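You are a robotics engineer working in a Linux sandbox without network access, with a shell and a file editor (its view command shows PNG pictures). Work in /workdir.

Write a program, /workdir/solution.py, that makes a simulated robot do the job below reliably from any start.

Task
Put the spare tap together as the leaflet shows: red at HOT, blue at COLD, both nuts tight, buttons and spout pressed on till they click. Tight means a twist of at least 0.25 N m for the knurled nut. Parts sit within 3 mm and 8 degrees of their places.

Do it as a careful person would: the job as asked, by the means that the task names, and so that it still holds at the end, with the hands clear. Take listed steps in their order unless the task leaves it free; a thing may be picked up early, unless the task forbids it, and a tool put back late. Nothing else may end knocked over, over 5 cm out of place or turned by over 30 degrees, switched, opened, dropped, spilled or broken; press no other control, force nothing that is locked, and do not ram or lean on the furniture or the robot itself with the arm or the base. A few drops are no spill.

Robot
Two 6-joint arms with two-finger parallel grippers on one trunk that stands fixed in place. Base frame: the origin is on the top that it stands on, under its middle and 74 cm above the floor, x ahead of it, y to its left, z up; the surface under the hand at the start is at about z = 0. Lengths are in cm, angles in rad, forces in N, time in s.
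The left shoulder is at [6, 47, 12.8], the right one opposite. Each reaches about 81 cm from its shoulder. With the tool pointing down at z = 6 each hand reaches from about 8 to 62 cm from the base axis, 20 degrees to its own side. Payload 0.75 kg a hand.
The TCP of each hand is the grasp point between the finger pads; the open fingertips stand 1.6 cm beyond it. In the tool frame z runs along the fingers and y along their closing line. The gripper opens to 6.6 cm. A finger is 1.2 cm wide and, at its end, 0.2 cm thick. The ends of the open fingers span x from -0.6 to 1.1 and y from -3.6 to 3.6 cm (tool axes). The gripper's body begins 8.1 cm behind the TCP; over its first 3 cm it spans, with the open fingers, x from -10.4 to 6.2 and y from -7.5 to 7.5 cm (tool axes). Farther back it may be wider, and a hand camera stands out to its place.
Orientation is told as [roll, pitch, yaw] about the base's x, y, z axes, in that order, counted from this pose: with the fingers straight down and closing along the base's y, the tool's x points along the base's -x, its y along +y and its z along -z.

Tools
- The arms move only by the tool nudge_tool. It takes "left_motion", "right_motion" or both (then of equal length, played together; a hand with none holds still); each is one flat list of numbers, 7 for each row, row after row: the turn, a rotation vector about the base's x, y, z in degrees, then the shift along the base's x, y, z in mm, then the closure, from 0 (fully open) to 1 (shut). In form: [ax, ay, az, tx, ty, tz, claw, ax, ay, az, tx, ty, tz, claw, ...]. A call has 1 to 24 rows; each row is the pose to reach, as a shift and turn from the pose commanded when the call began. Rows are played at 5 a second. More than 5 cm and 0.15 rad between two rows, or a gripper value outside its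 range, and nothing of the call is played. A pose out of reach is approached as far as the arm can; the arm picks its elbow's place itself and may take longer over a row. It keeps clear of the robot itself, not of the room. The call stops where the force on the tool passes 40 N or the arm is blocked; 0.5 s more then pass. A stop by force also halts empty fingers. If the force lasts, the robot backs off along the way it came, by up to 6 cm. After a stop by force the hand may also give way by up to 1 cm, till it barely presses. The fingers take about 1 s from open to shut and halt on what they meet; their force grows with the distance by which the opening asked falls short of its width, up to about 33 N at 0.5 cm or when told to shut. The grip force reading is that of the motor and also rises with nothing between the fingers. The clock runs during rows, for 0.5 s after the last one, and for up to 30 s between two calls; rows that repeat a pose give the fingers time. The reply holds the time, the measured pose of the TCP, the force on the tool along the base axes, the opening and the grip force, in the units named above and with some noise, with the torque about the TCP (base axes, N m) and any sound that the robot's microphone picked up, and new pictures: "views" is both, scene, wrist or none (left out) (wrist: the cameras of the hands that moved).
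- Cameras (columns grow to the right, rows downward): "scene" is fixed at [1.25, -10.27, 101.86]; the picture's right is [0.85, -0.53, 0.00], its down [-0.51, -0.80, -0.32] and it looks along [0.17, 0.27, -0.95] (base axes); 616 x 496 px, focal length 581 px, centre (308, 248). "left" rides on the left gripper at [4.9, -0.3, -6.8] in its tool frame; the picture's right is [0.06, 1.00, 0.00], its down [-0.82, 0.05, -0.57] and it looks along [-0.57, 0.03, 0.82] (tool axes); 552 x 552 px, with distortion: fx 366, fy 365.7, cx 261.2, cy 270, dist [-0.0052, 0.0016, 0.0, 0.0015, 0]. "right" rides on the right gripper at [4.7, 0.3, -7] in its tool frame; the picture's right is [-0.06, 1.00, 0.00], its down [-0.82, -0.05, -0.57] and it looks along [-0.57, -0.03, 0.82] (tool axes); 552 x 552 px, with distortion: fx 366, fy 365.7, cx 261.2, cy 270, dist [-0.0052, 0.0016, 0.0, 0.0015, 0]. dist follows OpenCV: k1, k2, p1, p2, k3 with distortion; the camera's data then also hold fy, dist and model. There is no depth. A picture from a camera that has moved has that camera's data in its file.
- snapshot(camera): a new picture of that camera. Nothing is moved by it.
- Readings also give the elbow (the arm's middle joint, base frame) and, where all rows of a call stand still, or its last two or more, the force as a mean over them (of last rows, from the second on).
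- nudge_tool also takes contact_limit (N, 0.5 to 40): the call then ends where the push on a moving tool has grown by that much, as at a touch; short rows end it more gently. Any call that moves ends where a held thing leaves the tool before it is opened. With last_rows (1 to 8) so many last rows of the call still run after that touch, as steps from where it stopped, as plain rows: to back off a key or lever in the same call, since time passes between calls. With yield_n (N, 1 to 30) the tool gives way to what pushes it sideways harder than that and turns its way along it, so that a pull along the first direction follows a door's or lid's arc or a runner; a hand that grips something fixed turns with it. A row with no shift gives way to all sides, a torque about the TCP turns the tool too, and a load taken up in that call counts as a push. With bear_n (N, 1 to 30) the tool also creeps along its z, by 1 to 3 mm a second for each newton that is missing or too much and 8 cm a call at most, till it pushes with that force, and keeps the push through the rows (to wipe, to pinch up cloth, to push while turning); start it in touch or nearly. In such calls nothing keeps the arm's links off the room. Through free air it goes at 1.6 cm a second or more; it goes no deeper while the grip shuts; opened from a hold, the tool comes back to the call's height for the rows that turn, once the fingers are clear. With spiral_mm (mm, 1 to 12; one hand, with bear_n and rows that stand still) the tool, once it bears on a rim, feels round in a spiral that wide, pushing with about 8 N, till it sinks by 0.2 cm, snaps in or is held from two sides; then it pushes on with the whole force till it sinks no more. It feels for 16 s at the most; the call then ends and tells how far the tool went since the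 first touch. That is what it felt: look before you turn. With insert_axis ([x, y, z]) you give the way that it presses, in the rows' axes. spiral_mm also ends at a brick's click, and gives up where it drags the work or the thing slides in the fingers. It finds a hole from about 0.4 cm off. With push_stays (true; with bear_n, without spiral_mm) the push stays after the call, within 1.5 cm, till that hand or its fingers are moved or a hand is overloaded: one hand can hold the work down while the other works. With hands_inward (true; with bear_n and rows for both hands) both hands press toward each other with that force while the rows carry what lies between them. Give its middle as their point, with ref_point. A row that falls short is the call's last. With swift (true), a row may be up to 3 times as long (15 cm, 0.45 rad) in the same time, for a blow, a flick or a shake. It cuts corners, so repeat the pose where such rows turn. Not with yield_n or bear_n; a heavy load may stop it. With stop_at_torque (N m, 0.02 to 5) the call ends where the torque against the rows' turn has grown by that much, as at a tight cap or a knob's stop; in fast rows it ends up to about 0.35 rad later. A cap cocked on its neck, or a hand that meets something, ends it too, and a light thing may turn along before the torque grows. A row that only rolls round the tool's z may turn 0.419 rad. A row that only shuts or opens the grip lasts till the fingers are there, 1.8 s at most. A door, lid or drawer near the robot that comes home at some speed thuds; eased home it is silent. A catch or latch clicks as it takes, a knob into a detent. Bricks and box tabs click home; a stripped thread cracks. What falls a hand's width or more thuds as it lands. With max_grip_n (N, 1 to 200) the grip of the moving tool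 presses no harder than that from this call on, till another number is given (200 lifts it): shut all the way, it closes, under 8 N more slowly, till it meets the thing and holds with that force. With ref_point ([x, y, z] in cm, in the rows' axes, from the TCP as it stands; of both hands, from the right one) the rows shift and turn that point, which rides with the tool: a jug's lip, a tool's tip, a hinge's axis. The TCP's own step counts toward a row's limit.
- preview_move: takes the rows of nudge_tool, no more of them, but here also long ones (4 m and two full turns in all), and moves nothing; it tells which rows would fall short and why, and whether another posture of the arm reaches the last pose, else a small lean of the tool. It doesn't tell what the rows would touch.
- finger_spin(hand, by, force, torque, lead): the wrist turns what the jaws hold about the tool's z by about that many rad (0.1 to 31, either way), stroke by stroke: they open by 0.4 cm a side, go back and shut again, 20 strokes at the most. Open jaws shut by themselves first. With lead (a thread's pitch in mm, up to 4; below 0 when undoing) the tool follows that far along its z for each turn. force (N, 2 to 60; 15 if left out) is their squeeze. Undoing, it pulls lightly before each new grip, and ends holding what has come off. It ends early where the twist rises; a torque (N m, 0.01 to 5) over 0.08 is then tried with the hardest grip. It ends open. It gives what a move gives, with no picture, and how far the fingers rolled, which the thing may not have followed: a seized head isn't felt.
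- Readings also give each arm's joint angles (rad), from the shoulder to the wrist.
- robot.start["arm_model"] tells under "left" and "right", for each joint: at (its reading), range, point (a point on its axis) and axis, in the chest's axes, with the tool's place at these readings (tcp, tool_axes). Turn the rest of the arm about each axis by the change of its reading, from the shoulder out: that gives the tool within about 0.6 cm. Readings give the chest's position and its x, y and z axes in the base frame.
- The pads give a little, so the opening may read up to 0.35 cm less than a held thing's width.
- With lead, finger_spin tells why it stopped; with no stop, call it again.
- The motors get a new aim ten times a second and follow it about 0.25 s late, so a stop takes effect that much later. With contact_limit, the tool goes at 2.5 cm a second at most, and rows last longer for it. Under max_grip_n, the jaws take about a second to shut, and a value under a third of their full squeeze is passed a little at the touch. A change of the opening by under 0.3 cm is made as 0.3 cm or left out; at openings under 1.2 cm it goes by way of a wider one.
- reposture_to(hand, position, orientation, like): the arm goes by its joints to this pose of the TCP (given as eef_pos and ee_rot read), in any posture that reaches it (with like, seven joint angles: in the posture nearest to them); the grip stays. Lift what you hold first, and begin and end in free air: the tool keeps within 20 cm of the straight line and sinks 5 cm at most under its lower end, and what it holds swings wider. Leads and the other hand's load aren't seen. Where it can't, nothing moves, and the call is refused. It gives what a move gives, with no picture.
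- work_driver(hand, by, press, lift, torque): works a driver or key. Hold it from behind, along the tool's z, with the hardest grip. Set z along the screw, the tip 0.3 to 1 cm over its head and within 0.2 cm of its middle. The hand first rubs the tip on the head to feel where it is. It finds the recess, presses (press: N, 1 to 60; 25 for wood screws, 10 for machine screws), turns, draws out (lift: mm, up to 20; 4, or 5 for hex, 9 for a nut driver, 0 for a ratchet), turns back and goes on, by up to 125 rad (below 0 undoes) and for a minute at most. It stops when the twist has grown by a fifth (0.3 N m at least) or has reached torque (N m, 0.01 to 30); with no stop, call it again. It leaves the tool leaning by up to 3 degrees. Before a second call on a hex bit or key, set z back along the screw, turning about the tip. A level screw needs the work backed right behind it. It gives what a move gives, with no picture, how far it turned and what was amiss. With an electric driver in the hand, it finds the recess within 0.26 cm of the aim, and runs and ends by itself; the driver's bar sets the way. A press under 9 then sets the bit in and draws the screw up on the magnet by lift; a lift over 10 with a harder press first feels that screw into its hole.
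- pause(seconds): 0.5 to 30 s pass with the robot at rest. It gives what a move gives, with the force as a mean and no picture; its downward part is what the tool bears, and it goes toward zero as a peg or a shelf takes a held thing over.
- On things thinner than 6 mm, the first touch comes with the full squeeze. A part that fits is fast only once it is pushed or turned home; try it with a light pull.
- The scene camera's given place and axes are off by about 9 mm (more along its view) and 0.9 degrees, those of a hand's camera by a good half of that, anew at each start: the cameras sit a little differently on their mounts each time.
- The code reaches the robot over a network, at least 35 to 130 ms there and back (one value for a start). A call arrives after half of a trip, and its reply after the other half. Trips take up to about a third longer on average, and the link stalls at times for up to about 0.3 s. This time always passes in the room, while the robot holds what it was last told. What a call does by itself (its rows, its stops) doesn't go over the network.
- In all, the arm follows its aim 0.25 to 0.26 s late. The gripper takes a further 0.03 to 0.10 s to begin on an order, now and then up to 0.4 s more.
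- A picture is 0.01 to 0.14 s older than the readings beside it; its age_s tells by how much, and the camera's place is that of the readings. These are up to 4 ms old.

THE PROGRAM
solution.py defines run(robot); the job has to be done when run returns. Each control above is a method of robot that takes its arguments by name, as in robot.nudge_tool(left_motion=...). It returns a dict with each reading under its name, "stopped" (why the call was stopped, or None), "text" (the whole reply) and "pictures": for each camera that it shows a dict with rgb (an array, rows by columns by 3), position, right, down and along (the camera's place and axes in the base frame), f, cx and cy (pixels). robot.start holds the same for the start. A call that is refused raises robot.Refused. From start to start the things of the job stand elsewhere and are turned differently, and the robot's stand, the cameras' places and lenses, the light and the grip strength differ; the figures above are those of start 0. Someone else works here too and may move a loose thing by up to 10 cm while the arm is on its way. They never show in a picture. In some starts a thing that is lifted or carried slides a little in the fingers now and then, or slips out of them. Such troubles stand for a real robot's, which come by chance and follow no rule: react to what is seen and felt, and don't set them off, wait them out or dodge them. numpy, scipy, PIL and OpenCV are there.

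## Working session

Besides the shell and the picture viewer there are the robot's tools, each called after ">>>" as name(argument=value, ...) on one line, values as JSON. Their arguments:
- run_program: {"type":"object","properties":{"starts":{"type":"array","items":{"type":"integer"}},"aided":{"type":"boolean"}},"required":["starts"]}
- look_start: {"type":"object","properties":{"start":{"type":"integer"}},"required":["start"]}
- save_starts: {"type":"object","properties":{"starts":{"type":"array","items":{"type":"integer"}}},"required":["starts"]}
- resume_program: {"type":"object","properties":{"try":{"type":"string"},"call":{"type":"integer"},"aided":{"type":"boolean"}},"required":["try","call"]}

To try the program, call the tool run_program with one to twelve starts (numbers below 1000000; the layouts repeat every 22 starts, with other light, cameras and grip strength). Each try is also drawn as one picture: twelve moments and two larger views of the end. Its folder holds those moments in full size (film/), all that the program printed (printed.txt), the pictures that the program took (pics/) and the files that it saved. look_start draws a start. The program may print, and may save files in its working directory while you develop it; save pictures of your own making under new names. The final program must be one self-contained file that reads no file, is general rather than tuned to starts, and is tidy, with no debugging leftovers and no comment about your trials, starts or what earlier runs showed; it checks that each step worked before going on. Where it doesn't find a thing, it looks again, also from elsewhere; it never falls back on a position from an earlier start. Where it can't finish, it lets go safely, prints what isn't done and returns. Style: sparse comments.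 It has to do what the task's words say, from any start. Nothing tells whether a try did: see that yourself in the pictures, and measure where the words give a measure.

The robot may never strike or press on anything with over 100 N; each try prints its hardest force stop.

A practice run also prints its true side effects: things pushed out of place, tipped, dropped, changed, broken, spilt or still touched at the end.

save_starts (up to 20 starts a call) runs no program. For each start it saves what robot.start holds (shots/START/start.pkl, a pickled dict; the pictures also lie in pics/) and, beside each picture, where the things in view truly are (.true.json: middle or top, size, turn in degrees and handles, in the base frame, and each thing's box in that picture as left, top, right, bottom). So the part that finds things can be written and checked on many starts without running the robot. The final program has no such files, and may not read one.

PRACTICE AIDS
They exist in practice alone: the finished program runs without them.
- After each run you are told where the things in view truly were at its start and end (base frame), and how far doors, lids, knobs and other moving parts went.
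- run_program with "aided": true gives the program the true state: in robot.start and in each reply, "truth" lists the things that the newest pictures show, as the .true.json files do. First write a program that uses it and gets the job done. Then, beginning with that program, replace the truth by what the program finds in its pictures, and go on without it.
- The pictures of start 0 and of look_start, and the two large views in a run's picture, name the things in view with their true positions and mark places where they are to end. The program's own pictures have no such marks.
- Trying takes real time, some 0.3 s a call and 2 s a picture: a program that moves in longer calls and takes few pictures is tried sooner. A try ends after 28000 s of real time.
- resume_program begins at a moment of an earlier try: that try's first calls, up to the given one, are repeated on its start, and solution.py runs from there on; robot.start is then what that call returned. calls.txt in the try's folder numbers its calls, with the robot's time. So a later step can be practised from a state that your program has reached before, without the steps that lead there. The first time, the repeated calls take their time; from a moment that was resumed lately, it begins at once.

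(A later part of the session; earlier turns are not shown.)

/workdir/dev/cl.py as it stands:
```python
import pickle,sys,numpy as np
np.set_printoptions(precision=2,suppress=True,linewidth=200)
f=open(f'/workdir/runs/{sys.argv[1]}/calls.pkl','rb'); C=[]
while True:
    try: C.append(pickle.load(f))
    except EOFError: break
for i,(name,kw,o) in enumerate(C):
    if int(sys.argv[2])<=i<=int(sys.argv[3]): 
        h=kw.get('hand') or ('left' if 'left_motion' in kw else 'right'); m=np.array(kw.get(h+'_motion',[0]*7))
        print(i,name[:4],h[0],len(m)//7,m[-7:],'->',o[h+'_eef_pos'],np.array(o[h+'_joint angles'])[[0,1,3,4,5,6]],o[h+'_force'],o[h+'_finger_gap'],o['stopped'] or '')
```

```bash
cd /workdir; cat dev/src/e_arm.py
```

```text
class Filter:
    """Extended Kalman filter over the errors of the arms and the poses of the things."""

    def __init__(self):
        self.P, self.nodes = np.zeros((0, 0)), []

    def add(self, node, cov):
        node.slot = np.arange(len(cov)) + len(self.P)
        self.P = block_diag(self.P, cov)
        self.nodes.append(node)

    def remove(self, node):
        self.P = np.delete(np.delete(self.P, node.slot, 0), node.slot, 1)
        self.nodes.remove(node)
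        for other in self.nodes:
            other.slot = other.slot - len(node.slot) * (other.slot[0] > node.slot[0])

    def loosen(self, slot, cov, keep=1.0):
        self.P[slot, :] *= keep
        self.P[:, slot] *= keep
        self.P[np.ix_(slot, slot)] += cov

    def rows(self, node, J):
        out = np.zeros((6, len(self.P)))
        out[:, node.slot] = J
        return out

    def correct(self, J, info, gradient):
        PJ = self.P @ J.T
        K = PJ @ np.linalg.inv(np.eye(6) + info @ J @ PJ)
        step = K @ gradient
        self.P -= K @ info @ PJ.T
        self.P = (self.P + self.P.T) / 2
        for node in self.nodes:
            node.amend(step[node.slot])


# --------------------------------------------------------------------- arm

class Trouble(Exception):
    """A step did not go as planned and may be tried again."""


class Arm:
    """One arm: where its tool truly is, and how to get it somewhere despite the friction in its joints.

    The errors are six joint offsets, the sag of two joints, a shift of the base, a twist of the tool,
    and a small twist that holds only near the present posture.
    """

    DRIFT = spread(0.04, 0.13)
    JITTER = np.array([1.0, 2.0, 1.5, 1.0, 1.3, 1.3]) * 1e-3
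    LAG = np.array([[3, 47, 15, 2, 4, 3], [-4, 4, -1, -2, -5, -3]]) * 1e-3  # behind the aim, moving down and up in angle

    def __init__(self, robot, hand, kalman):
        self.robot, self.hand, self.kalman = robot, hand, kalman
        self.chain = Chain(robot.start, hand)
        self.error = np.zeros(23)
        kalman.add(self, block_diag(np.diag(np.r_[[0.04] * 6, 0.01, 0.01, [0.35] * 3] ** 2), spread(0.05, 0.3), self.DRIFT))
        self.lag, self.bias, self.way = self.LAG.copy(), np.zeros(6), np.zeros(6, int)
        self.q = self.mount = self.balance = self.held = None
        self.read(robot.start)
        self.aim, self.synced = self.q, False
        self.claw, self.clicks, self.mount_quality = 0.0, 0, -1.0
        self.home = self.chain.joints(pose((23, 50 * self.chain.side, 26), DOWN))

    def read(self, reply):
        hand = self.hand
        self.reply = reply
        self.told = pose(reply[hand + "_eef_pos"], Rotation.from_euler("xyz", reply[hand + "_ee_rot"]).as_matrix() @ DOWN)
        q = self.chain.joints(self.told)
        if self.q is not None:
            keep = np.exp(-norm((q - self.q) * [4, 4, 3, 2, 2, 1]))
            self.kalman.loosen(self.slot[17:], (1 - keep ** 2) * self.DRIFT, keep)
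            self.error[17:] *= keep
        self.q, self.gap = q, reply[hand + "_finger_gap"]
        self.force = np.array(reply.get(hand + "_mean force", reply[hand + "_force"]), float)
        self.twist = reply[hand + "_moment"][2]
        return reply

    def loads(self, q):
        upper, fore = np.sin(q[1] + self.chain.crank), np.sin(q[1] + q[2])
        return 0.6 * (upper + fore), fore

    def offsets(self, q):
        return self.error[:6] + np.r_[0, self.error[6:8] * self.loads(q), 0, 0, 0]

    def pose(self, q=None):
        q = self.q if q is None else q
        return shifted(self.chain.tool(q + self.offsets(q)), self.error[8:11]) @ twist(self.error[11:17] + self.error[17:])

    def solve(self, T):
        q = self.chain.joints(shifted(T @ inv(twist(self.error[11:17] + self.error[17:])), -self.error[8:11]))
        return q - self.offsets(q - self.error[:6])

    def own_room(self, T):
        """How far the hand keeps from this arm's own turret."""
        points = apply(T, OPEN_HAND) - self.chain.shoulder
        return (norm(points[:, :2], axis=1) + np.maximum(points[:, 2] - 4.2, 0)).min() - 10.5

    def bend(self, q):
        return min(q[2], q[2] + self.offsets(q)[2]) - self.chain.crank

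    def slack(self, T):
        """How far the nearest joint stays from its limit, in rad; below 0 where the pose is out of reach."""
        q, chain = self.solve(T), self.chain
        return min((q - chain.low).min() - 0.04, (chain.high - q).min() - 0.04, self.bend(q) - 0.2, q[4] - 0.35,
                   0.06 * (self.own_room(T) - 1.7))

    def eased(self, T):
        """The pose T, leaning outward about the fingertips as far as it takes to bring it within reach."""
        tip = apply(T, PINCH)
        axis = unit(np.cross(tip - self.chain.shoulder, EZ))
        leaned = (pose(tip) @ turn(axis, lean) @ pose(-tip) @ T for lean in (0, 1.5, 3, 5, 8))
        return next((W for W in leaned if self.slack(W) > 0.03), T)

    def camera(self):
        return self.pose() @ self.mount

    def jacobian(self):
        own, J = adjoint(pose(R=self.pose()[:3, :3].T)), self.chain.jacobian(self.q)
        return self.kalman.rows(self, np.c_[own @ J, own @ J[:, 1:3] * self.loads(self.q), own[:, :3], np.eye(6), np.eye(6)])

    def amend(self, step):
        self.error += step

    def load_scale(self, q):
        return np.array([1, 0.1 + 0.95 * max(self.loads(q)[0], 0.1), 1, 1, 1, 1])

    def aim_for(self, q, way):
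        """The aim that brings each joint to q when it comes that way, or leaves it at rest where the way is 0."""
        share = (way + 1) / 2
        return q - self.bias - (self.lag[0] * (1 - share) + self.lag[1] * share) * self.load_scale(q)

    def learn(self, moved):
        """Take in how far these joints truly lag. After a stop it is the aim itself that is in doubt."""
        surplus = moved * (self.aim_for(self.q, self.way) - self.aim)
        if self.synced:
            self.bias = np.clip(self.bias + 0.45 * surplus, -0.03, 0.03)
            self.lag[(self.way > 0).astype(int), range(6)] += 0.15 * surplus
            self.lag = np.clip(self.lag, self.LAG - 0.006, self.LAG + 0.006)
        else:
            self.aim = self.aim + 0.7 * surplus

    def call(self, control, **arguments):
        try:
            reply = self.read(getattr(self.robot, control)(**arguments))
        except self.robot.Refused:
            raise Trouble("a move was refused")
        self.clicks += "snap" in reply["text"] or "click" in reply["text"]
        if reply["stopped"] or "out of reach" in reply["text"]:
            self.aim, self.synced = self.q, False
            raise Trouble("the arm was stopped")

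    def play(self, aims, views="none", **options):
        """Run rows through these joint aims."""
        for first in range(0, len(aims), 24):
            part, origin, rows = aims[first:first + 24], self.chain.tool(self.aim), []
            for aim in part:
                T = self.chain.tool(aim)
                rows += [*np.degrees(rotvec(T @ inv(origin))), *(10 * (T - origin)[:3, 3]), self.claw]
            self.call("nudge_tool", **{self.hand + "_motion": [float(v) for v in rows]}, views=views, **options)
            self.aim = part[-1]

    def steps(self, a, b, pace):
        poses = [self.chain.tool(a + (b - a) * s) for s in np.linspace(0, 1, 5)]
        rows = 4 * max(max(distance(A, B) / pace, angle(A, B) / 7.5) for A, B in zip(poses, poses[1:]))
        return list(np.linspace(a, b, int(np.ceil(max(rows, 0.1))) + 1)[1:])

    def follow(self, path, pace=3.5, **options):
        """Go through these joint angles, aiming past each by what the friction holds back."""
        aims, q, run = [self.aim], self.q, np.zeros(6)
        self.bias = self.bias * (0.5 if norm(path[-1] - q) > 0.5 else 1)
        for goal in path:
            moving = np.abs(goal - q) > 0.002
            way = np.where(moving, np.sign(goal - q), self.way).astype(int)
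            turning, self.way = way != self.way, way
            taken_up = aims[-1] + 0.85 * turning * (self.aim_for(q, way) - aims[-1])
            for aim in [taken_up] * int(turning.any()) + [np.where(moving, self.aim_for(goal, way), aims[-1])]:
                aims += self.steps(aims[-1], np.clip(aim, self.chain.low + 0.01, self.chain.high - 0.01), pace)
            run = run * ~turning + moving * np.abs(goal - q)
            q = np.where(moving, goal, q)
        self.play(aims[1:] + aims[-1:], **options)
        self.learn(run > 0.015)

    def relax(self, sinking=False):
        """Aim where the joints stand, so that the tool pushes nowhere and, if asked, follows a downward pull freely."""
        self.way, self.bias = np.array([0, sinking, 0, 0, 0, 0], int), np.zeros(6)
        self.play(self.steps(self.aim, self.aim_for(self.q, self.way), 2.0))

    def spin(self, by, torque):
        """Turn the last joint alone, as the stop on torque takes its axis from the first row. True if it meets that torque."""
        aim, self.way[5] = self.aim + by * SPIN, 1
        try:
            self.play(self.steps(self.aim, aim, 2.0) + [aim], stop_at_torque=torque)
        except Trouble:
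            if "torque" not in str(self.reply["stopped"]):
                raise
            return True
        return self.twist > torque

    def glide(self, T, pace=2.0, **options):
        """Move the tool along a straight line."""
        start = self.pose()
        count = int(max(distance(start, T) / 2, angle(start, T) / 7)) + 1
        self.follow([self.solve(blend(start, T, (k + 1) / count)) for k in range(count)], pace, **options)

    def sync(self):
        """Rows count from the commanded pose; this makes it known again. Only for free air."""
        self.way = np.array([0, -1, -1, 0, 0, 0])
        aim = self.aim_for(self.q, self.way)
        T = self.chain.tool(aim)
        self.call("reposture_to", hand=self.hand, position=[float(v) for v in T[:3, 3]],
                  orientation=[float(v) for v in Rotation.from_matrix(T[:3, :3] @ DOWN).as_euler("xyz")],
                  like=self.reply[self.hand + "_joint angles"])
        self.aim, self.synced = aim, True

    def adjust(self, T, point, tolerance):
        """One correction toward T, made with those joints whose sticking does least harm. False if none helps."""
        now = self.pose()
        at = apply(now, point)
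        miss = np.r_[apply(T, point) - at, rotvec(T @ inv(now))] / tolerance
        J = self.chain.jacobian(self.q)
        J[:3] += np.cross(J[3:].T, at - now[:3, 3]).T
        J /= tolerance[:, None]
        best, best_step = miss @ miss - 0.5, None
        for used in map(np.array, itertools.product((False, True), repeat=6)):
            A, step = J[:, used], np.zeros(6)
            step[used] = np.linalg.solve(A.T @ A + 100 * np.eye(used.sum()), A.T @ miss)
            turning = np.sign(step) != self.way
            jitter = used * (self.JITTER + turning * 0.1 * (self.lag[0] - self.lag[1]))
            cost = ((miss - J @ step) ** 2).sum() + 0.5 * ((J * jitter) ** 2).sum()
            if cost < best:
                best, best_step = cost, step
        if best_step is None:
            return False
        before = self.q  #D
        used = best_step != 0
        self.way = way = np.where(used, np.sign(best_step), self.way).astype(int)
        least = np.maximum(0.3 * np.abs(best_step), 0.0007)
        aim = self.aim + used * way * np.maximum((self.aim_for(self.q + best_step, way) - self.aim) * way, least)
        self.play(self.steps(self.aim, aim, 1.0) + [aim])
        note(self.hand, "adjust", miss * tolerance * [10, 10, 10, 57, 57, 57], "want", best_step * 1e3, "got", (self.q - before) * 1e3, "lag", (self.q - self.aim) * 1e3, self.force, level=2)  #D
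        self.learn(used)
        return True

    def settle(self, T, point=PINCH, side=0.05, height=0.15, degrees=0.7, tries=6):
        """Bring a point of the tool to where it is at T. Returns how far off it stays."""
        tolerance = np.r_[side, side, height, [rad(degrees)] * 3]
        for _ in range(tries):
            if not self.adjust(T, point, tolerance):
                break
        return norm(apply(T, point) - apply(self.pose(), point))

    def lower(self, T, push, beyond=0.0, step=0.4):
        """Go down to T and a little beyond, till the push has grown by so much or it clicks. Returns the height still left."""
        start = self.pose()
        depth, change = start[2, 3] - T[2, 3], self.solve(shifted(T, -beyond * EZ)) - self.q
        moving = np.abs(change) > 0.004
        moving[1] = True
        change[1] = max(change[1], 1e-3)
        resting = self.aim_for(self.q, np.zeros(6))
        free = self.force[2] if self.way[1] > 0 else 5.0
        self.way = (np.sign(change) * moving).astype(int)
        gone, clicks = 0.0, self.clicks
        while gone < depth + beyond - 0.01:
            pushing = self.force[2] - free > 3
            gone = min(gone + (0.25 if pushing else step), depth + beyond)
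            goal = shifted(blend(start, T, np.clip(gone / max(depth, 0.01), 0, 1)), -EZ * max(gone - depth, 0))
            aim = np.where(moving, self.aim_for(self.solve(goal), self.way), resting)
            self.play(self.steps(self.aim, aim, 0.6) + [aim])
            note(self.hand, "lower %.2f of %.2f" % (gone, depth), (self.pose() - T)[:3, 3], "F", self.force, "gap", self.gap, level=2)  #D
            if self.force[2] - free > push or self.clicks > clicks:
                break
        return self.pose()[2, 3] - T[2, 3]

    def set_gap(self, gap, rows=4, **options):
        self.claw = float(np.clip(1 - gap / FULL_GAP, 0, 1))
        self.play([self.aim] * rows, **options)

    def find_mount(self, view):
        """Work out where the camera truly sits from the outline of the open fingers."""
        told, model = inv(view.told) @ self.told, finger_model(self.gap, -2.5)
        for offset in sorted(itertools.product(np.linspace(-1.2, 1.2, 9), np.linspace(-0.9, 0.9, 7), (-0.7, 0, 0.7)), key=norm):
            found = fit(view, model, told, spread([0.42, 0.3, 0.52], 0.3), reaches=(20, 12, 5, 3), start=told @ pose(offset))
            if found.quality > self.mount_quality + 0.01:
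                self.mount, self.mount_quality = inv(found.T), found.quality
            if self.mount_quality > 0.95:
                break
        note(self.hand, "mount", untwist(told @ self.mount), self.mount_quality)  #D

    def picture(self):
        self.play([self.aim], views="wrist")
        picture = self.reply["pictures"].get(self.hand) or self.robot.snapshot(camera=self.hand)["pictures"][self.hand]
        self.balance = table_colour(picture["rgb"], self.balance)
        view = View(picture, self.balance)
        if self.mount_quality < 0.93 and self.claw == 0:
            self.find_mount(view)
        view.blocked = view.mask(finger_model(self.gap), inv(self.mount), 3).astype(np.float32)
        return view
```

```bash
cd /workdir; cat dev/src/c_view.py
```

```text
# ------------------------------------------------------------------ vision

def ramp(x, lo, hi):
    return np.clip((x - lo) / (hi - lo), 0, 1)


def table_colour(rgb, known=None):
    """The table's tint in this picture. It is the bluest of the large surfaces."""
    r, g, b = np.log(cv2.blur(rgb.astype(np.float32), (5, 5))[::4, ::4].reshape(-1, 3) + 6).T
    tint = np.c_[(r + g) / 2 - b, r - g]
    if known is None:
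        return np.median(tint[tint[:, 0] < np.percentile(tint[:, 0], 3) + 0.1], 0)
    plain = norm(tint - known, axis=1) < 0.1
    return (known + np.median(tint[plain], 0)) / 2 if plain.mean() > 0.12 else known


class View:
    """A picture with its lens, and maps of how much each pixel looks like each material."""

    def __init__(self, picture, balance):
        self.f, self.fy = picture["f"], picture.get("fy", picture["f"])
        self.cx, self.cy = picture["cx"], picture["cy"]
        self.dist = np.array(picture.get("dist", np.zeros(5)), float)
        u, _, vt = np.linalg.svd(np.array([picture["right"], picture["down"], picture["along"]], float).T)
        self.told = pose(picture["position"], u @ vt)
        self.rgb = cv2.GaussianBlur(picture["rgb"].astype(np.float32), (0, 0), 0.7)
        self.height, self.width = self.rgb.shape[:2]
        r, g, b = np.moveaxis(np.log(self.rgb + 6), 2, 0)
        self.yellow = (r + g) / 2 - b - balance[0]
        self.red = r - g - balance[1]
        self.light = (r + g + b) / 3
        self.maps = np.dstack([self.yellow, self.red, self.light]).astype(np.float32)
        self.blocked = np.zeros(self.rgb.shape[:2], np.float32)
        warm = self.red - 0.3 * self.yellow
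        self.looks = {
            TABLE: ramp(np.abs(self.yellow), 0.14, 0.08) * ramp(np.abs(self.red), 0.12, 0.07),
            BRASS: ramp(self.yellow, 0.36, 0.54) * ramp(warm, 0.17, 0.12),
            WOOD: ramp(self.yellow, 0.42, 0.52) * ramp(warm, 0.13, 0.18) * ramp(warm, 0.42, 0.3),
            RED: ramp(warm, 0.3, 0.5),
            BLUE: ramp(-self.yellow, 0.1, 0.25),
        }
        plain = self.light[self.looks[TABLE] > 0.5]
        level = np.median(plain) if len(plain) > 2000 else np.median(self.light) - 0.3
        self.looks[WHITE] = (ramp(self.yellow, 0.14, 0.22) * ramp(self.yellow, 0.55, 0.45) * ramp(warm, 0.25, 0.2)
                             * ramp(self.light - level, -0.1, 0.15))

    def _distortion(self, x, y):
        k1, k2, p1, p2, k3 = self.dist
        r2 = np.minimum(x * x + y * y, 3)
        k = r2 * (k1 + r2 * (k2 + r2 * k3))
        return x * k + 2 * p1 * x * y + p2 * (r2 + 2 * x * x), y * k + p1 * (r2 + 2 * y * y) + 2 * p2 * x * y

    def project(self, P):
        z = np.maximum(P[..., 2], 0.5)
        x, y = P[..., 0] / z, P[..., 1] / z
        dx, dy = self._distortion(np.clip(x, -2, 2), np.clip(y, -2, 2))
        return np.stack([(x + dx) * self.f + self.cx, (y + dy) * self.fy + self.cy], -1)

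    def rays(self, uv):
        x, y = (uv[..., 0] - self.cx) / self.f, (uv[..., 1] - self.cy) / self.fy
        dx, dy = self._distortion(x, y)
        return unit(np.stack([x - dx, y - dy, np.ones_like(x)], -1))

    def inside(self, uv, margin=3):
        return (uv > margin).all(-1) & (uv[..., 0] < self.width - 1 - margin) & (uv[..., 1] < self.height - 1 - margin)

    def sample(self, image, uv):
        flat = uv.reshape(len(uv), -1, 2).astype(np.float32)
        out = cv2.remap(image, flat[..., 0], flat[..., 1], cv2.INTER_LINEAR, borderMode=cv2.BORDER_REPLICATE)
        return out.reshape(uv.shape[:-1] + image.shape[2:])

    def outlines(self, model, T):
        """Picture polygons of a model's pieces, the farthest first, then of its holes."""
        shapes = []
        for piece in sorted(model.pieces, key=lambda p: -norm(apply(T, p[3]))):
            P = apply(T, piece[5])
            if P[:, 2].min() < 1 < P[:, 2].max():
                a, b = P[P[:, 2] >= 1][:, None], P[P[:, 2] < 1][None]
                P = np.vstack([a[:, 0], (a + (b - a) * (a[..., 2:] - 1) / (a[..., 2:] - b[..., 2:])).reshape(-1, 3)])
            if P[:, 2].min() > 0.9:
                shapes.append((cv2.convexHull(self.project(P).astype(np.float32))[:, 0], piece[2]))
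        eye = inv(T)[:3, 3]
        return shapes + [(self.project(apply(T, ring)), HOLE) for ring, n in model.holes if (eye - ring[0]) @ n > 0]

    def mask(self, model, T, grow=0):
        out = np.zeros((self.height, self.width), np.uint8)
        for polygon, _ in self.outlines(model, T):
            corners = np.round(polygon * 8).astype(np.int32)
            cv2.fillConvexPoly(out, corners, 1, shift=3)
            if grow:
                cv2.polylines(out, [corners], True, 1, 2 * grow, shift=3)
        return out

    def agreement(self, model, T, others):
        """The share of a model that is in plain sight, and the share of that where the table shows instead."""
        P = apply(T, model.probes)
        uv = self.project(P)
        clear = self.inside(uv) & (P[:, 2] > 1.5) & (self.sample(self.blocked, uv) < 0.01)
        if clear.any():
            clear &= cast(others, unit(P))[0] > model.cast(inv(T)[:3, 3], unit(P) @ T[:3, :3])[0] - 0.1
        return clear.mean(), self.sample(self.looks[TABLE], uv)[clear].sum() / max(clear.sum(), 1)


class Evidence:
    """Coarse maps of what speaks for or against each material, where the picture is not yet accounted for."""

    def __init__(self, view, unexplained, step):
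        self.view, self.step, self.pad = view, step, 40

        def coarse(image):
            small = cv2.resize(image.astype(np.float32), None, fx=1 / step, fy=1 / step, interpolation=cv2.INTER_AREA)
            return cv2.copyMakeBorder(small, *[self.pad] * 4, cv2.BORDER_CONSTANT)

        self.of = {m: coarse(view.looks[m] * unexplained) for m in (BRASS, WHITE, RED, BLUE, WOOD)}
        table, total = coarse(view.looks[TABLE] * (view.blocked < 0.01)), sum(self.of.values())
        self.inner = {m: 1.4 * e - 0.4 * total - 2 * table for m, e in self.of.items()}
        self.inner[HOLE] = 0.3 * table - 0.5 * self.of[BRASS]

    def match(self, model, T, colour, slide):
        """Best gain of a model's silhouette within so many pixels of its place, and its offset there."""
        shapes = [((p + 0.5) / self.step - 0.5 + self.pad, m) for p, m in self.view.outlines(model, T)]
        if not shapes:
            return -np.inf, np.zeros(2)
        r = min(int(slide / self.step) + 1, self.pad - 1)
        points, size = np.vstack([p for p, _ in shapes]), np.array(self.inner[HOLE].shape[::-1])
        lo = np.clip(np.floor(points.min(0)) - 3, r, size - r - 1).astype(int)
        hi = np.clip(np.ceil(points.max(0)) + 3, lo + 1, size - r).astype(int)
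        label = np.zeros((hi - lo)[::-1], np.uint8)
        for polygon, material in shapes:
            inset = polygon - 0.35 * unit(polygon - polygon.mean(0))
            cv2.fillConvexPoly(label, np.round((inset - lo) * 8).astype(np.int32), material, shift=3)
        window = np.s_[lo[1] - r:hi[1] + r, lo[0] - r:hi[0] + r]
        ring = (cv2.dilate(label, np.ones((5, 5))) > 0) & (label == 0)
        layers = [(self.inner[m], label == m) for m in {m for _, m in shapes} if m in self.inner]
        gain = sum(cv2.matchTemplate(e[window], t.astype(np.float32), cv2.TM_CCORR)
                   for e, t in layers + [(-0.6 * self.of[colour], ring)])
        _, best, _, at = cv2.minMaxLoc(gain)
        return best * self.step ** 2, (np.array(at) - r) * self.step


def cast(bodies, rays):
    """First hit of camera rays among (model, pose in the camera) pairs."""
    depth, material = np.full(len(rays), np.inf), np.zeros(len(rays), int)
    for model, T in bodies:
        c = apply(T, model.centre)
        if len(rays) and c @ c - max((rays @ c).max(), 0) ** 2 < model.radius ** 2:
            d, m = model.cast(inv(T)[:3, 3], rays @ T[:3, :3])
            material = np.where(d < depth, m, material)
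            depth = np.minimum(d, depth)
    return depth, material


def contrast(maps, inner, outer):
    """A value that falls from 1 to 0 where the inner material gives way to the outer one."""
    yellow, red, light = np.moveaxis(maps, -1, 0)
    if inner == outer or inner == HOLE:
        return light * (-2.0 if inner == HOLE else 2.0)
    if RED in (inner, outer):
        value, first = ramp(red - 0.3 * np.maximum(yellow - 0.4, 0), *((0.15, 0.8) if BRASS not in (inner, outer) else (0.4, 0.9))), RED
    elif DARK in (inner, outer):
        value, first = -1.2 * light, DARK
    elif BLUE in (inner, outer):
        value, first = ramp(-yellow, *((0.08, 0.45) if TABLE in (inner, outer) else (-0.6, 0.4))), BLUE
    elif TABLE in (inner, outer):
        value, first = -ramp(yellow, 0.08, 0.6 if WHITE not in (inner, outer) else 0.4), TABLE
    elif WHITE in (inner, outer):
        value, first = -ramp(yellow, 0.5, 1.0), WHITE
    else:
        value, first = ramp(red - 0.35 * yellow, 0.0, 0.25), WOOD
    return value if inner == first else -value


def fall(value):
    return 0.5 * (value[:, :-4] + value[:, 1:-3] - value[:, 3:-1] - value[:, 4:])


class Outline:
    """The visible edge points of a posed model, and what the picture shows across them."""

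    def __init__(self, view, model, T, others=(), reach=8, inner_edges=True, lifted=False):
        P = apply(T, model.points)
        eye = inv(T)[:3, 3] - model.points
        f1, f2 = (model.n1 * eye).sum(1), (model.n2 * eye).sum(1)
        hole = model.material == HOLE
        close = lifted and reach < 20 and norm(apply(T, model.centre)) < 16
        rim = (f1 > 0.25 * norm(eye, axis=1)) & ((f2 > 0) | close | (not lifted))
        crease = close & model.sharp & (np.minimum(f1, f2) > 0.15 * norm(eye, axis=1))
        i = np.flatnonzero(np.where(hole, rim, (f1 * f2 < 0) | crease) & (P[:, 2] > 1.5))
        uv = view.project(P[i])
        along = view.project(P[i] + 0.01 * model.tangent[i] @ T[:3, :3].T) - uv
        normal = unit(along[:, ::-1] * [1, -1])
        outward = np.where(hole[i, None], -model.n2[i], model.n1[i] / np.abs(f1[i, None]) + model.n2[i] / np.abs(f2[i, None]))
        normal *= np.sign(((view.project(P[i] + 0.01 * unit(outward) @ T[:3, :3].T) - uv) * normal).sum(1))[:, None]
        weight = np.minimum(norm(along, axis=1) * 100 * model.length[i] / 6, 1)
        keep = view.inside(uv)
        i, uv, normal, weight = i[keep], uv[keep], normal[keep], weight[keep]
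        own = norm(P[i], axis=1)
        bodies = [(model, T), *others]
        rays = unit(P[i]) if len(i) else P[i]
        ahead = np.minimum(cast(bodies[:1], rays)[0], cast(others, rays)[0] + 0.4 * close)
        behind, outer = cast(bodies, view.rays(uv + 2.5 * normal))
        inner = model.material[i]
        keep = (ahead > own - 0.12) & ((behind > own + 0.05) | (inner == HOLE) | ((outer != inner) & (behind > own - 0.3)))
        if lifted:  # anything may show through a hole
            inner, outer = np.where(hole[i], BRASS, inner), np.where(hole[i], BRASS, np.where(crease[i], inner, outer))
            keep |= (hole | crease)[i] & (ahead > own - 0.12)
        if not (inner_edges or close):
            keep &= inner != outer
        self.in_picture = weight[keep].sum()
        if keep.any():
            keep &= view.sample(view.blocked, uv) < 0.01
        self.index, self.uv, self.normal = i[keep], uv[keep], normal[keep]
        self.inner, self.outer = inner[keep], outer[keep]
        self.close, self.main = close, close | (self.inner != self.outer)
        self.weight = weight[keep] * np.where(self.main, 1, 0.3)
        self.view, self.points, self.reach = view, model.points[self.index], reach
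        if len(self.index):
            self._scan()

    def _scan(self):
        steps = np.arange(-self.reach - 2, self.reach + 3)
        at = self.uv[:, None] + steps[:, None] * self.normal[:, None]
        maps, rgb = self.view.sample(self.view.maps, at), self.view.sample(self.view.rgb, at)
        value = np.zeros(at.shape[:2])
        for a, b in set(zip(self.inner, self.outer)):
            k = (self.inner == a) & (self.outer == b)
            value[k] = contrast(maps[k], a, b)
        same = (self.inner == self.outer)[:, None]
        self.score = np.clip(np.where(same, np.abs(fall(value)), fall(value)), 0, 1)
        if self.close:  # brass mirrors what is around it, so any change of shade may be its edge
            shade = np.minimum(norm(fall(maps) * [1.5, 1.5, 3.0], axis=2), 0.6)
            shiny = ((self.inner == BRASS) & ~np.isin(self.outer, (RED, BLUE)))[:, None]
            self.score = np.where(same, shade, np.maximum(self.score, shade * shiny))
        self.score[self.view.sample(self.view.blocked, at[:, 2:-2]) > 0.01] = 0
        self.slope = norm(rgb[:, 2:] - rgb[:, :-2], axis=2)
        self.steps = steps[2:-2]

    def match(self, expected, sigma):
        """Offset and strength of the likeliest edge near the expected offsets."""
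        rows = np.arange(len(expected))
        k = (self.score * (0.02 + np.exp(-0.5 * ((self.steps - expected[:, None]) / sigma) ** 2))).argmax(1)
        strength = self.score[rows, k]
        near = np.clip(k[:, None] + [0, 1, 2], 1, self.slope.shape[1] - 2)
        j = near[rows, self.slope[rows[:, None], near].argmax(1)]
        a, b, c = (self.slope[rows, j + d] for d in (-1, 0, 1))
        peak = (b >= a) & (b >= c)
        fine = np.clip(0.5 * (a - c) / np.minimum(a - 2 * b + c, -1e-6), -0.5, 0.5)
        return np.where(peak, j - 1 + fine, k) - self.reach, ramp(strength, 0.06, 0.4) * np.where(peak, 1, 0.4)

    def offsets(self, T):
        """How far each point has moved along its normal at pose T, and the derivative by a twist."""
        P = apply(T, self.points)
        n = self.normal * self.view.f / P[:, 2:]
        g = np.c_[n, -(n * P[:, :2]).sum(1) / P[:, 2]] @ T[:3, :3]
        return ((self.view.project(P) - self.uv) * self.normal).sum(1), np.c_[g, np.cross(self.points, g)]


class Fit:
    """A model's pose in a picture; info is what the picture tells about a twist in the model's frame."""

    def __init__(self, T, info=None, pull=None, quality=0.0, amount=0.0, seen=0.0):
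        self.T, self.quality, self.amount, self.seen = T, quality, amount, seen
        self.info = np.zeros((6, 6)) if info is None else info
        self.pull = np.zeros(6) if pull is None else pull


def fit(view, model, T, cov, others=(), reaches=(12, 5, 3), start=None, lifted=False):
    """Refine the pose T, known up to the covariance cov, from the model's edges."""
    prior, T0, T = np.linalg.inv(cov), T, T if start is None else start
    for reach in reaches:
        line = Outline(view, model, T, others, reach, reach < 6, lifted)
        if len(line.index) < 6:
            return Fit(T0)
        for sigma in np.geomspace(max(reach * 0.7, 2), max(reach * 0.2, 1.2), 4):
            offset, J = line.offsets(T)
            found, strength = line.match(offset, sigma)
            scale = max(sigma * 0.5, 0.6)
            x, away = np.zeros(6), untwist(inv(T0) @ T)
            for _ in range(3):
                error = found - offset - J @ x
                w = line.weight * strength / (1 + (error / scale) ** 2) ** 1.5 / (1.5 * scale) ** 2
                H = J.T @ (J * w[:, None])
                x = np.linalg.solve(H + prior, J.T @ (w * (found - offset)) - prior @ away)
            T = T @ twist(x)
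    error = found - line.offsets(T)[0]
    good = line.weight * strength * (np.abs(error) < 1.05 + 0.022 * view.f / apply(T, line.points)[:, 2])
    return Fit(T, H, J.T @ (w * error), good[line.main].sum() / (line.weight[line.main].sum() + 1), good.sum(),
               line.weight.sum() / (line.in_picture + 1e-6))
```

```bash
cd /workdir; cat dev/lg.sh; cat dev/raw.sh; dev/lg.sh 021_start85 600 660 | cut -c1-200 | tail -50; dev/raw.sh 021_start85 636 642 | cut -c1-400
```

```text
#!/bin/bash
# usage: lg.sh RUNPREFIX [from] [to]
for d in /workdir/runs/$1*; do echo "== $d"; grep -v '^~' $d/log.txt | awk -v a=${2:-0} -v b=${3:-99999} '$1>=a && $1<=b' | grep -E "${PAT:-TROUBLE|GAVE|twists|pressed|remove|TEXT|refind|REFUSED}" | sed -e 's/np.float64//g' -e 's/the commanded pose is now the measured one//' -e 's/(the readings are from after the stop)//' -e 's/  */ /g' | cut -c1-${W:-200}; tail -4 $d/printed.txt; done
#!/bin/bash
# raw.sh RUN from to [keep-pattern]
awk -v a=$2 -v b=$3 '($1=="~"?$2:$1)>=a && ($1=="~"?$2:$1)<=b' /workdir/runs/$1/log.txt | grep -E "${4:-^ |lower |saw}" | grep -vE "^ [0-9]+ +no fit leaf" | sed 's/  */ /g' | cut -c1-${W:-170}
== /workdir/runs/021_start85
 617 refind best 51 q 0.75 plain 70 q 0.86
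 620 refind best 51 q 0.71 plain 51 q 0.70
 623 refind best 53 q 0.72 plain 50 q 0.71
 639 TEXT nudge_tool ['heard: snap']
 639 refind best 40 q 0.73 plain 27 q 0.57
 640 TEXT nudge_tool ['heard: pop']
 642 remove handle [55.69 38.81 1.05]
~ 636 right lower 4.25 of 2.75 [0.25 0.1 0.34] F [ 0.3 -0.6 10.6] gap 4.36
~ 637 right lower 4.50 of 2.75 [0.28 0.13 0.32] F [ 0.1 -2.7 12.3] gap 4.36
~ 638 right lower 4.75 of 2.75 [0.27 0.15 0.32] F [-0.8 -3.6 12.8] gap 4.36
 638 lowered spout [ 2.84 6.32 3.54 2.58 -0.01 -0.69] [-0.8 -3.6 12.8]
 639 TEXT nudge_tool ['heard: snap']
~ 639 saw spout q 0.52 n 47 chi 17 d 11 [ 0.28 -4.95 -0.6 -3.4 0.04 -0.42]
 639 refind best 40 q 0.73 plain 27 q 0.57
~ 639 saw spout q 0.73 n 61 chi 0 d 11 [-0. 0. -0. 0. 0. -0.]
 639 held True [ 1.27 -0.14 1.48 1.34 10.04 1.64] 4.36 q 0.73
 640 TEXT nudge_tool ['heard: pop']
~ 642 saw spout q 0.79 n 58 chi 15 d 11 [ 2.16 0.02 0.36 -0.23 -1.25 1.73]
 642 no fit handle vis 0.57 bare 1.00 q 0.02 n 0 d 48
 642 remove handle [55.69 38.81 1.05]
 642 held True [ 0.95 -0.23 1.61 0.93 10.32 -0.1 ] 4.36 q 0.79
```

```bash
cd /workdir; dev/raw.sh 021_start85 600 680 . | grep -v "saw\|no fit" | cut -c1-200 | tail -80; cat runs/021_start85/printed.txt | tail -20; python dev/cl.py 021_start85 636 646
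```

```text
~ 613 right adjust [-0.79 0.8 0.28 -0.62 -0.21 0.37] want [3.07 0. 0. 0. 2.74 0. ] got [ 2.68 2.43 -0.93 -0.36 2.96 0.63] lag [-6.58 -0.23 3.43 -7.22 -8.14 4. ] [-1.1 -0.
 613 pick spout right [-0.57 0.01 0.3 -0.15 0.81 0.11] [-1.1 -0.8 0.2]
 614 gap 4.36 30.9
~ 617 right LOOK [ 30.55 -40.05 7.15]
 617 refind best 51 q 0.75 plain 70 q 0.86
 617 held True [-0.06 0.2 -0.95 0.04 -0.76 -0. ] 4.36 q 0.86
~ 617 right route [0, np.int32(20), np.int32(1)] leeway 0 16 [40.08 0.32 21.27]
~ 620 right LOOK [39.82 0.18 20.17]
 620 refind best 51 q 0.71 plain 51 q 0.70
 620 held True [-0.11 0.29 -0.79 -0.08 -1.05 -0.04] 4.36 q 0.70
~ 623 right LOOK [39.92 4.38 18.5 ]
 623 refind best 53 q 0.72 plain 50 q 0.71
 623 held True [ 0.31 -0.07 -1.62 0.38 -0.85 0.23] 4.36 q 0.71
~ 624 right adjust [ 1.89 1.06 0.58 0.47 -0.06 0.28] want [ 0. 0. 0. 2.4 -6.73 -7.65] got [ 0.2 -1.68 3.07 2.38 -10.79 -6.86] lag [ -0.42 60.51 12.81 -15.8 -1.37 -0.27] [
~ 625 right adjust [-0.31 0.15 -0.2 0.17 0.44 0.47] want [0. 0. 0. 1.61 0. 0. ] got [-0.15 -1. 1.17 1.39 -0.54 -1.16] lag [ -0.57 59.51 13.98 -16.01 -1.9 -1.43] [ 3.6 3.3
 625 entry spout [ 0.23 -0.14 27.52 -0.11 -0.45 -0.48]
~ 626 right lower 0.40 of 2.75 [-0.06 -0.14 2.28] F [-0.3 -1.5 -4. ] gap 4.36
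~ 627 right lower 0.80 of 2.75 [-0. -0.22 1.91] F [-0.9 0.4 -1.9] gap 4.36
~ 628 right lower 1.20 of 2.75 [ 0.06 -0.18 1.47] F [ 0.6 0.4 -2.5] gap 4.36
~ 629 right lower 1.60 of 2.75 [ 0.07 -0.14 1.05] F [ 0.5 -0.1 -2.3] gap 4.36
~ 630 right lower 2.00 of 2.75 [ 0.08 -0.13 0.65] F [ 1.3 0.1 -2.3] gap 4.36
~ 631 right lower 2.40 of 2.75 [ 0.14 -0.16 0.42] F [-1.5 -2.7 -1.2] gap 4.36
~ 632 right lower 2.80 of 2.75 [ 0.17 -0.12 0.42] F [ 0.3 -1.1 0.5] gap 4.36
~ 633 right lower 3.20 of 2.75 [ 0.19 -0.03 0.37] F [ 0.4 -1.3 5.8] gap 4.36
~ 634 right lower 3.60 of 2.75 [0.22 0.02 0.36] F [ 0.2 -0.8 7. ] gap 4.36
~ 635 right lower 4.00 of 2.75 [0.25 0.08 0.35] F [ 0.5 -2.2 10. ] gap 4.36
~ 636 right lower 4.25 of 2.75 [0.25 0.1 0.34] F [ 0.3 -0.6 10.6] gap 4.36
~ 637 right lower 4.50 of 2.75 [0.28 0.13 0.32] F [ 0.1 -2.7 12.3] gap 4.36
~ 638 right lower 4.75 of 2.75 [0.27 0.15 0.32] F [-0.8 -3.6 12.8] gap 4.36
 638 lowered spout [ 2.84 6.32 3.54 2.58 -0.01 -0.69] [-0.8 -3.6 12.8]
 639 TEXT nudge_tool ['heard: snap']
~ 639 right LOOK [40.36 4.55 16.15]
 639 refind best 40 q 0.73 plain 27 q 0.57
 639 held True [ 1.27 -0.14 1.48 1.34 10.04 1.64] 4.36 q 0.73
 640 TEXT nudge_tool ['heard: pop']
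~ 642 right LOOK [40.25 3.95 18.88]
 642 remove handle [55.69 38.81 1.05]
 642 held True [ 0.95 -0.23 1.61 0.93 10.32 -0.1 ] 4.36 q 0.79
~ 643 right adjust [-4.11 0.45 -2.57 0.19 1.49 -1.28] want [ 0. 0. 12.85 21.92 -5.84 11.97] got [-0.21 -1.75 12.28 22.83 -6.17 3.92] lag [ 2.89 64.74 4.45 -18.93 2.61 -11
~ 644 right adjust [-1.22 -0.29 -1.54 -0.32 0.16 -0.47] want [0. 0. 4.24 4.14 0. 0. ] got [-0.18 -0.28 3.61 6.84 -0.94 6.42] lag [ 2.72 64.46 4.05 -16.6 1.67 -5.52] [ 5.6
~ 645 right adjust [ 0.26 -0.45 -1.11 -0.46 -0.54 -0.12] want [ 0. 0. 0. -3.78 0. 0. ] got [-0.87 -0.42 0.66 -1.53 0.33 -1.29] lag [ 1.84 64.04 4.71 -10.34 2. -6.81] [ 5.
 645 entry spout [ 0.22 -0.17 27.88 0.38 0.44 0.15]
~ 646 right lower 0.40 of 2.78 [-0.04 0.05 2.4 ] F [-1. -3.2 -1.9] gap 4.36
~ 647 right lower 0.80 of 2.78 [-0.02 0.09 2.4 ] F [-0.4 -1.2 -0.2] gap 4.36
~ 648 right lower 1.20 of 2.78 [-0.03 0.14 2.39] F [0.3 0.4 2.4] gap 4.36
~ 649 right lower 1.60 of 2.78 [-0.02 0.2 2.37] F [ 0.7 -0.7 4.3] gap 4.36
~ 650 right lower 2.00 of 2.78 [-0.05 0.24 2.35] F [ 0.2 -0.8 6.1] gap 4.36
~ 651 right lower 2.40 of 2.78 [-0.09 0.34 2.32] F [0.3 0.5 9. ] gap 4.36
~ 652 right lower 2.65 of 2.78 [-0.1 0.36 2.32] F [ 1.9 1. 10.7] gap 4.36
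~ 653 right lower 2.90 of 2.78 [-0.1 0.39 2.31] F [ 0.6 1.3 10. ] gap 4.36
~ 654 right lower 3.15 of 2.78 [-0.11 0.38 2.3 ] F [ 0.8 1.5 12. ] gap 4.36
~ 655 right lower 3.40 of 2.78 [-0.11 0.38 2.3 ] F [ 1.4 1.2 12.5] gap 4.36
~ 656 right lower 3.65 of 2.78 [-0.12 0.39 2.29] F [ 2.6 2.3 13.7] gap 4.36
~ 657 right lower 3.90 of 2.78 [-0.12 0.42 2.28] F [ 1.6 1.3 13.3] gap 4.36
~ 658 right lower 4.15 of 2.78 [-0.13 0.45 2.29] F [ 0.9 1.2 14.1] gap 4.36
~ 659 right lower 4.40 of 2.78 [-0.13 0.47 2.28] F [ 1.6 0.8 14.5] gap 4.36
~ 660 right lower 4.65 of 2.78 [-0.13 0.49 2.28] F [ 0.3 1.4 16.2] gap 4.36
 660 lowered spout [ 0.13 12.7 23.83 4.2 -0.72 -0.54] [ 0.3 1.4 16.2]
~ 661 right LOOK [39.97 4.46 18.19]
 661 refind best 46 q 0.82 plain 42 q 0.81
 661 held True [ 0.46 -0.26 0.38 0.29 14.4 -0.54] 4.36 q 0.81
~ 664 right LOOK [40.34 3.8 18.61]
 664 held True [ 0.54 -0.27 1.05 0.07 16.46 -0.56] 4.36 q 0.83
~ 665 right adjust [-1.47 4.77 -1.26 2.12 -0.26 0.27] want [ 0. 0. 26.7 84.93 -5.57 -86.82] got [ -1.29 -0.16 30.76 91.69 -3.5 -97.25] lag [ -0.36 63.09 8.37 -9.9 3.26 -1
~ 666 right adjust [-1.34 0.62 -0.19 -0.05 0.3 0.3 ] want [0. 0. 0. 3.44 4.76 0. ] got [ 0.11 -1.13 1.25 0.4 3.76 3.69] lag [ -0.26 61.96 9.61 -15.65 -4.39 -9.07] [ 2.1 3
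~ 667 right adjust [ 0.22 0.61 -0.53 -0.1 0.01 0.18] want [ 0. 0. 0. 4.38 0. -4.62] got [ 0.15 -0.87 -0.34 -1.38 0.09 1.88] lag [ -0.1 61.09 9.27 -20.19 -4.3 -2.08] [ 3.4
~ 668 right adjust [ 0.34 0.61 -1.02 -0.1 0.01 0.18] want [ 0. 0. 0. 4.25 0. -5.7 ] got [ 0.55 -0.91 0.54 2.3 0.27 -3.54] lag [ 0.45 60.18 9.81 -19.83 -4.03 -2.52] [ 1.1 
~ 669 right adjust [ 0.53 0.23 -1.66 -0.2 0.12 0.11] want [ 0. 0. 0. 1.03 0. -5.55] got [-0.54 0.01 -1.16 -0.08 1.69 0.07] lag [ -0.09 60.19 8.65 -20.62 -2.34 2.23] [ 2. 
~ 670 right adjust [ 0.43 0.13 -2.18 -0.26 0.13 0.05] want [ 0. 0. 0. 0. 0. -3.89] got [ 0.21 -1.33 -0.72 -2.45 0.01 2.46] lag [ 0.12 58.86 7.93 -23.07 -2.33 6.33] [ 1.8 
~ 671 right adjust [ 0.48 0.16 -2.97 -0.25 0.18 0.04] want [ 0. 0. 11.46 22.54 -6.81 -24.33] got [ -0.84 1.34 3.02 18.75 -6.58 -24.68] lag [ -0.71 60.2 -1.7 -23.78 2.21 3
~ 672 right adjust [-2.46 -0.79 -3.12 -0.7 0.76 0.32] want [0. 0. 9.55 9.48 0. 0. ] got [ 0.38 -1.55 7.9 9.44 -3.25 -1.32] lag [ -0.34 58.65 0.03 -22.31 -1.04 2.12] [ 5.8
~ 673 right adjust [-1.24 -0.35 -1.85 -0.77 0.29 0.65] want [ 0. 0. 0. -5.83 6.11 0. ] got [ 0.3 -0.62 5.66 2.15 -0.05 -8.03] lag [ -0.04 58.03 5.69 -7.48 -10.05 -5.91] [
 673 entry spout [ 1.41 -0.44 27.13 0.64 -0.42 -0.52]
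~ 674 right lower 0.40 of 2.70 [-0.1 -0.19 2.38] F [ 0.6 -1. -1. ] gap 4.36
~ 675 right lower 0.80 of 2.70 [-0.09 -0.2 2.23] F [-2.2 -3.2 -1.4] gap 4.36
~ 676 right lower 1.20 of 2.70 [-0.05 -0.19 2.09] F [-2.4 -3.4 1.8] gap 4.36
~ 677 right lower 1.60 of 2.70 [ 0. -0.13 1.11] F [-1.3 -1.7 -3.1] gap 4.36
~ 678 right lower 2.00 of 2.70 [ 0.05 -0.08 0.82] F [ 0.6 -0.4 -3.3] gap 4.36
~ 679 right lower 2.40 of 2.70 [ 0. -0.09 0.42] F [ 0.8 0.2 -2.5] gap 4.36
~ 680 right lower 2.80 of 2.70 [ 0.02 -0.12 0.37] F [ 1.1 -0.1 1.5] gap 4.36
636 nudg r 2 [-0.01  0.    0.01 -0.01  0.   -2.53  1.  ] -> [39.75, 4.98, 15.37] [ 0.83  0.53  1.31  0.85  0.73 -1.16] [0.3, -0.6, 10.6] 4.36 
637 nudg r 2 [-0.01  0.    0.01 -0.01  0.   -2.53  1.  ] -> [39.77, 5.01, 15.35] [ 0.83  0.53  1.32  0.87  0.73 -1.17] [0.1, -2.7, 12.3] 4.36 
638 nudg r 2 [-0.01  0.    0.01 -0.01  0.   -2.53  1.  ] -> [39.76, 5.03, 15.34] [ 0.83  0.53  1.32  0.87  0.73 -1.18] [-0.8, -3.6, 12.8] 4.36 
639 nudg r 1 [0. 0. 0. 0. 0. 0. 1.] -> [39.75, 5.03, 15.32] [ 0.83  0.53  1.32  0.87  0.73 -1.18] [-5.7, -11.3, 14.0] 4.36 
640 nudg r 11 [ 4.81 -2.16 -0.33 -2.31  1.47 82.03  1.  ] -> [39.69, 5.05, 17.05] [ 0.83  0.52  1.26  0.8   0.78 -1.09] [0.8, 0.2, -8.8] 4.36 
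641 nudg r 4 [ 7.91 -0.48  2.43 -0.93 -8.65 -1.63  1.  ] -> [39.56, 4.45, 17.84] [ 0.79  0.48  1.39  1.12  0.74 -1.43] [6.8, 6.8, -6.0] 4.36 
642 nudg r 1 [0. 0. 0. 0. 0. 0. 1.] -> [39.56, 4.44, 17.86] [ 0.79  0.48  1.39  1.12  0.74 -1.43] [5.1, 6.5, -5.6] 4.36 
643 nudg r 2 [ 0.44  1.97 -0.94 -0.65 -0.01 -2.33  1.  ] -> [39.49, 4.42, 17.74] [ 0.79  0.48  1.4   1.14  0.74 -1.42] [6.5, 7.1, -5.7] 4.36 
644 nudg r 2 [ 0.01  0.34 -0.06 -0.52 -0.19 -1.16  1.  ] -> [39.46, 4.41, 17.69] [ 0.79  0.48  1.4   1.15  0.74 -1.42] [5.6, 5.9, -5.8] 4.36 
645 nudg r 2 [-0.3  -0.31  0.11  0.13 -0.46 -0.93  1.  ] -> [39.49, 4.36, 17.67] [ 0.79  0.48  1.4   1.15  0.74 -1.42] [5.0, 4.7, -6.1] 4.36 
646 nudg r 7 [ -1.71   1.84   0.28  -0.61   4.87 -30.92   1.  ] -> [39.33, 4.49, 17.29] [ 0.8   0.48  1.41  1.16  0.73 -1.43] [-1.0, -3.2, -1.9] 4.36 
```

```bash
cd /workdir; grep -l "pop" runs/*/log.txt | head -30; grep -h "TEXT" runs/0{19,20,21}*/log.txt | grep -o "heard: [a-z ,]*" | sort | uniq -c; cat dev/src/../hooks.py | head -80
```

```text
runs/021_start85/log.txt
      1 heard: pop
     92 heard: snap
      1 heard: thud

import time as _time, pickle as _pickle, os as _os
np.set_printoptions(linewidth=250, suppress=True, precision=2)
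_LOG = open("log.txt", "w"); _ST = open("states.pkl", "wb"); _N = [0, 0]
def note(*a, level=1):
    print("" if level == 1 else "~", "%d" % _N[0], *a, file=_LOG, flush=True)
def show(world, view, arm):
    im = np.ascontiguousarray((255 * (np.clip(view.rgb[..., ::-1], 0, 255) / 255.) ** .7).astype("uint8"))
    bodies = world.bodies(arm)
    for k, (m, T) in enumerate(bodies):
        if view.inside(view.project(apply(T, m.corners)), -20).any():
            o = Outline(view, m, T, bodies[:k] + bodies[k + 1:], 1)
            for p in o.uv: im[int(round(p[1])), int(round(p[0]))] = (0, 255, 0) if world.things[k].seen_in is view else (255, 0, 255)
    _pickle.dump(dict(call=_N[0], hand=arm.hand, gap=arm.gap, mount=arm.mount, balance=arm.balance, camera=arm.camera(), truth=arm.reply.get("truth"), things=[(t.kind.name, T, t.seen_in is view, type(t.parent).__name__) for t, (m, T) in zip(world.things, bodies)]), _ST); _ST.flush()
    im = im[::-1, ::-1].copy(); cv2.putText(im, "%d %s" % (_N[0], arm.hand[0]), (4, 18), 0, .6, (0, 255, 255), 2)
    _os.makedirs("an", exist_ok=True); cv2.imwrite("an/%04d.jpg" % _N[0], im, [1, 88])
class Recorder:
    def __init__(self, robot):
        self.r, self.start, self.Refused = robot, robot.start, robot.Refused
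        self.f = open("calls.pkl", "wb"); self.dump("start", {}, robot.start)
    def dump(self, name, kw, o):
        o = dict(o); o["pictures"] = {k: {a: b for a, b in p.items() if a != "rgb"} for k, p in o.get("pictures", {}).items()}
        _pickle.dump((name, kw, o), self.f); self.f.flush()
    def __getattr__(self, name):
        def call(**kw):
            _N[0] += 1
            try: o = getattr(self.r, name)(**kw)
            except self.Refused as e: note("REFUSED", name, e); raise
            self.dump(name, kw, o)
            extra = [l for l in o["text"].split("\n") if not l.startswith(("t:", "left_", "right_", "chest ", "stops so far", "left joints allow", "right joints allow"))]
            if extra and name != "snapshot": note("TEXT", name, extra)
            return o
        return call
class _P(_pickle.Pickler):
    def persistent_id(self, o):
        if isinstance(o, Recorder): return ("robot",)
        if isinstance(o, Kind): return ("kind", o.name)
        if isinstance(o, Model): return ("model", next(k.name for k in _kinds() if k.model is o))
        if isinstance(o, View) and o is not self.keep: return ("none",)
class _U(_pickle.Unpickler):
    def persistent_load(self, p):
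        if p[0] == "robot": return self.robot
        if p[0] == "none": return None
        k = next(k for k in _kinds() if k.name == p[1]); return k if p[0] == "kind" else k.model
    def find_class(self, m, n):
        return globals()[n] if n in globals() and not m.startswith(("numpy", "builtins", "scipy", "copyreg")) else super().find_class(m, n)
def _kinds(): return [v for v in globals().values() if isinstance(v, Kind)]
def checkpoint(job, tag):
    import sys, types
    name = Kind.__module__
    if name not in sys.modules or not hasattr(sys.modules[name], "Kind"):
        sys.modules.setdefault(name, types.ModuleType(name)).__dict__.update({k: v for k, v in globals().items() if isinstance(v, type)})
    replies = [a.reply for a in job.arms]; view = job.last_view
    for a in job.arms: a.reply = {k: v for k, v in a.reply.items() if k != "pictures"}
    import copy
    job.last_view = copy.copy(view); job.last_view.rgb = job.last_view.maps = job.last_view.looks = job.last_view.yellow = job.last_view.red = job.last_view.light = None
    _os.makedirs("ck", exist_ok=True)
    with open("ck/%d.pkl" % _N[0], "wb") as f:
        p = _P(f); p.keep = job.last_view; p.dump((job, tag, _N[0]))
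    job.last_view = view
    for a, r in zip(job.arms, replies): a.reply = r
    note("CHECKPOINT", tag)
def restore(robot):
    if robot.start["t"] < 1: return None, None
    with open(open("/workdir/dev/CK").read().strip(), "rb") as f:
        u = _U(f); u.robot = robot; job, tag, _N[0] = u.load()
    return job, tag
def truth(reply, *names):
    return [(t["name"], t["centre"], t["yaw"], t["tilt"]) for t in reply.get("truth", []) if any(n in t["name"] for n in names)]
```

```bash
cd /workdir; dev/raw.sh 021_start85 681 800 . | grep -v "saw\|no fit\|adjust" | cut -c1-200 | tail -50; ls runs/021_start85; cat runs/021_start85/printed.txt | tail
```

```text
~ 681 right lower 3.20 of 2.70 [ 0.04 -0.1 0.37] F [ 0.6 -0.9 2.2] gap 4.36
~ 682 right lower 3.60 of 2.70 [ 0.03 -0.1 0.35] F [ 0.3 -1.4 4.3] gap 4.36
~ 683 right lower 4.00 of 2.70 [ 0.03 -0.09 0.34] F [ 0.9 -1.4 5.8] gap 4.36
~ 684 right lower 4.40 of 2.70 [ 0.08 -0.04 0.3 ] F [-1.2 -1.4 8.2] gap 4.36
~ 685 right lower 4.65 of 2.70 [0.09 0.01 0.29] F [-2.7 -2.6 9.2] gap 4.36
~ 686 right lower 4.70 of 2.70 [0.09 0.02 0.31] F [-3. -3.5 9.1] gap 4.36
 686 lowered spout [ 2.79 3.88 3.57 2. -0.5 -0.67] [-3. -3.5 9.1]
~ 687 right LOOK [40.25 3.91 16.06]
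 687 held True [ 0.4 -0.21 0.65 -0.06 18.19 -0.62] 4.36 q 0.77
~ 692 right LOOK [39.99 -4.24 19.04]
 692 placed spout True [ 0.38 -0.01 4.08 1.88 -3.32 2.13]
~ 692 right route [0, np.int32(1)] leeway 0 0 [ 22.49 -49.3 26.17]
 694 cpu 39.330730216
an
calls.pkl
calls.txt
ck
film
film.png
log.txt
pics
printed.txt
solution.py
states.pkl
```

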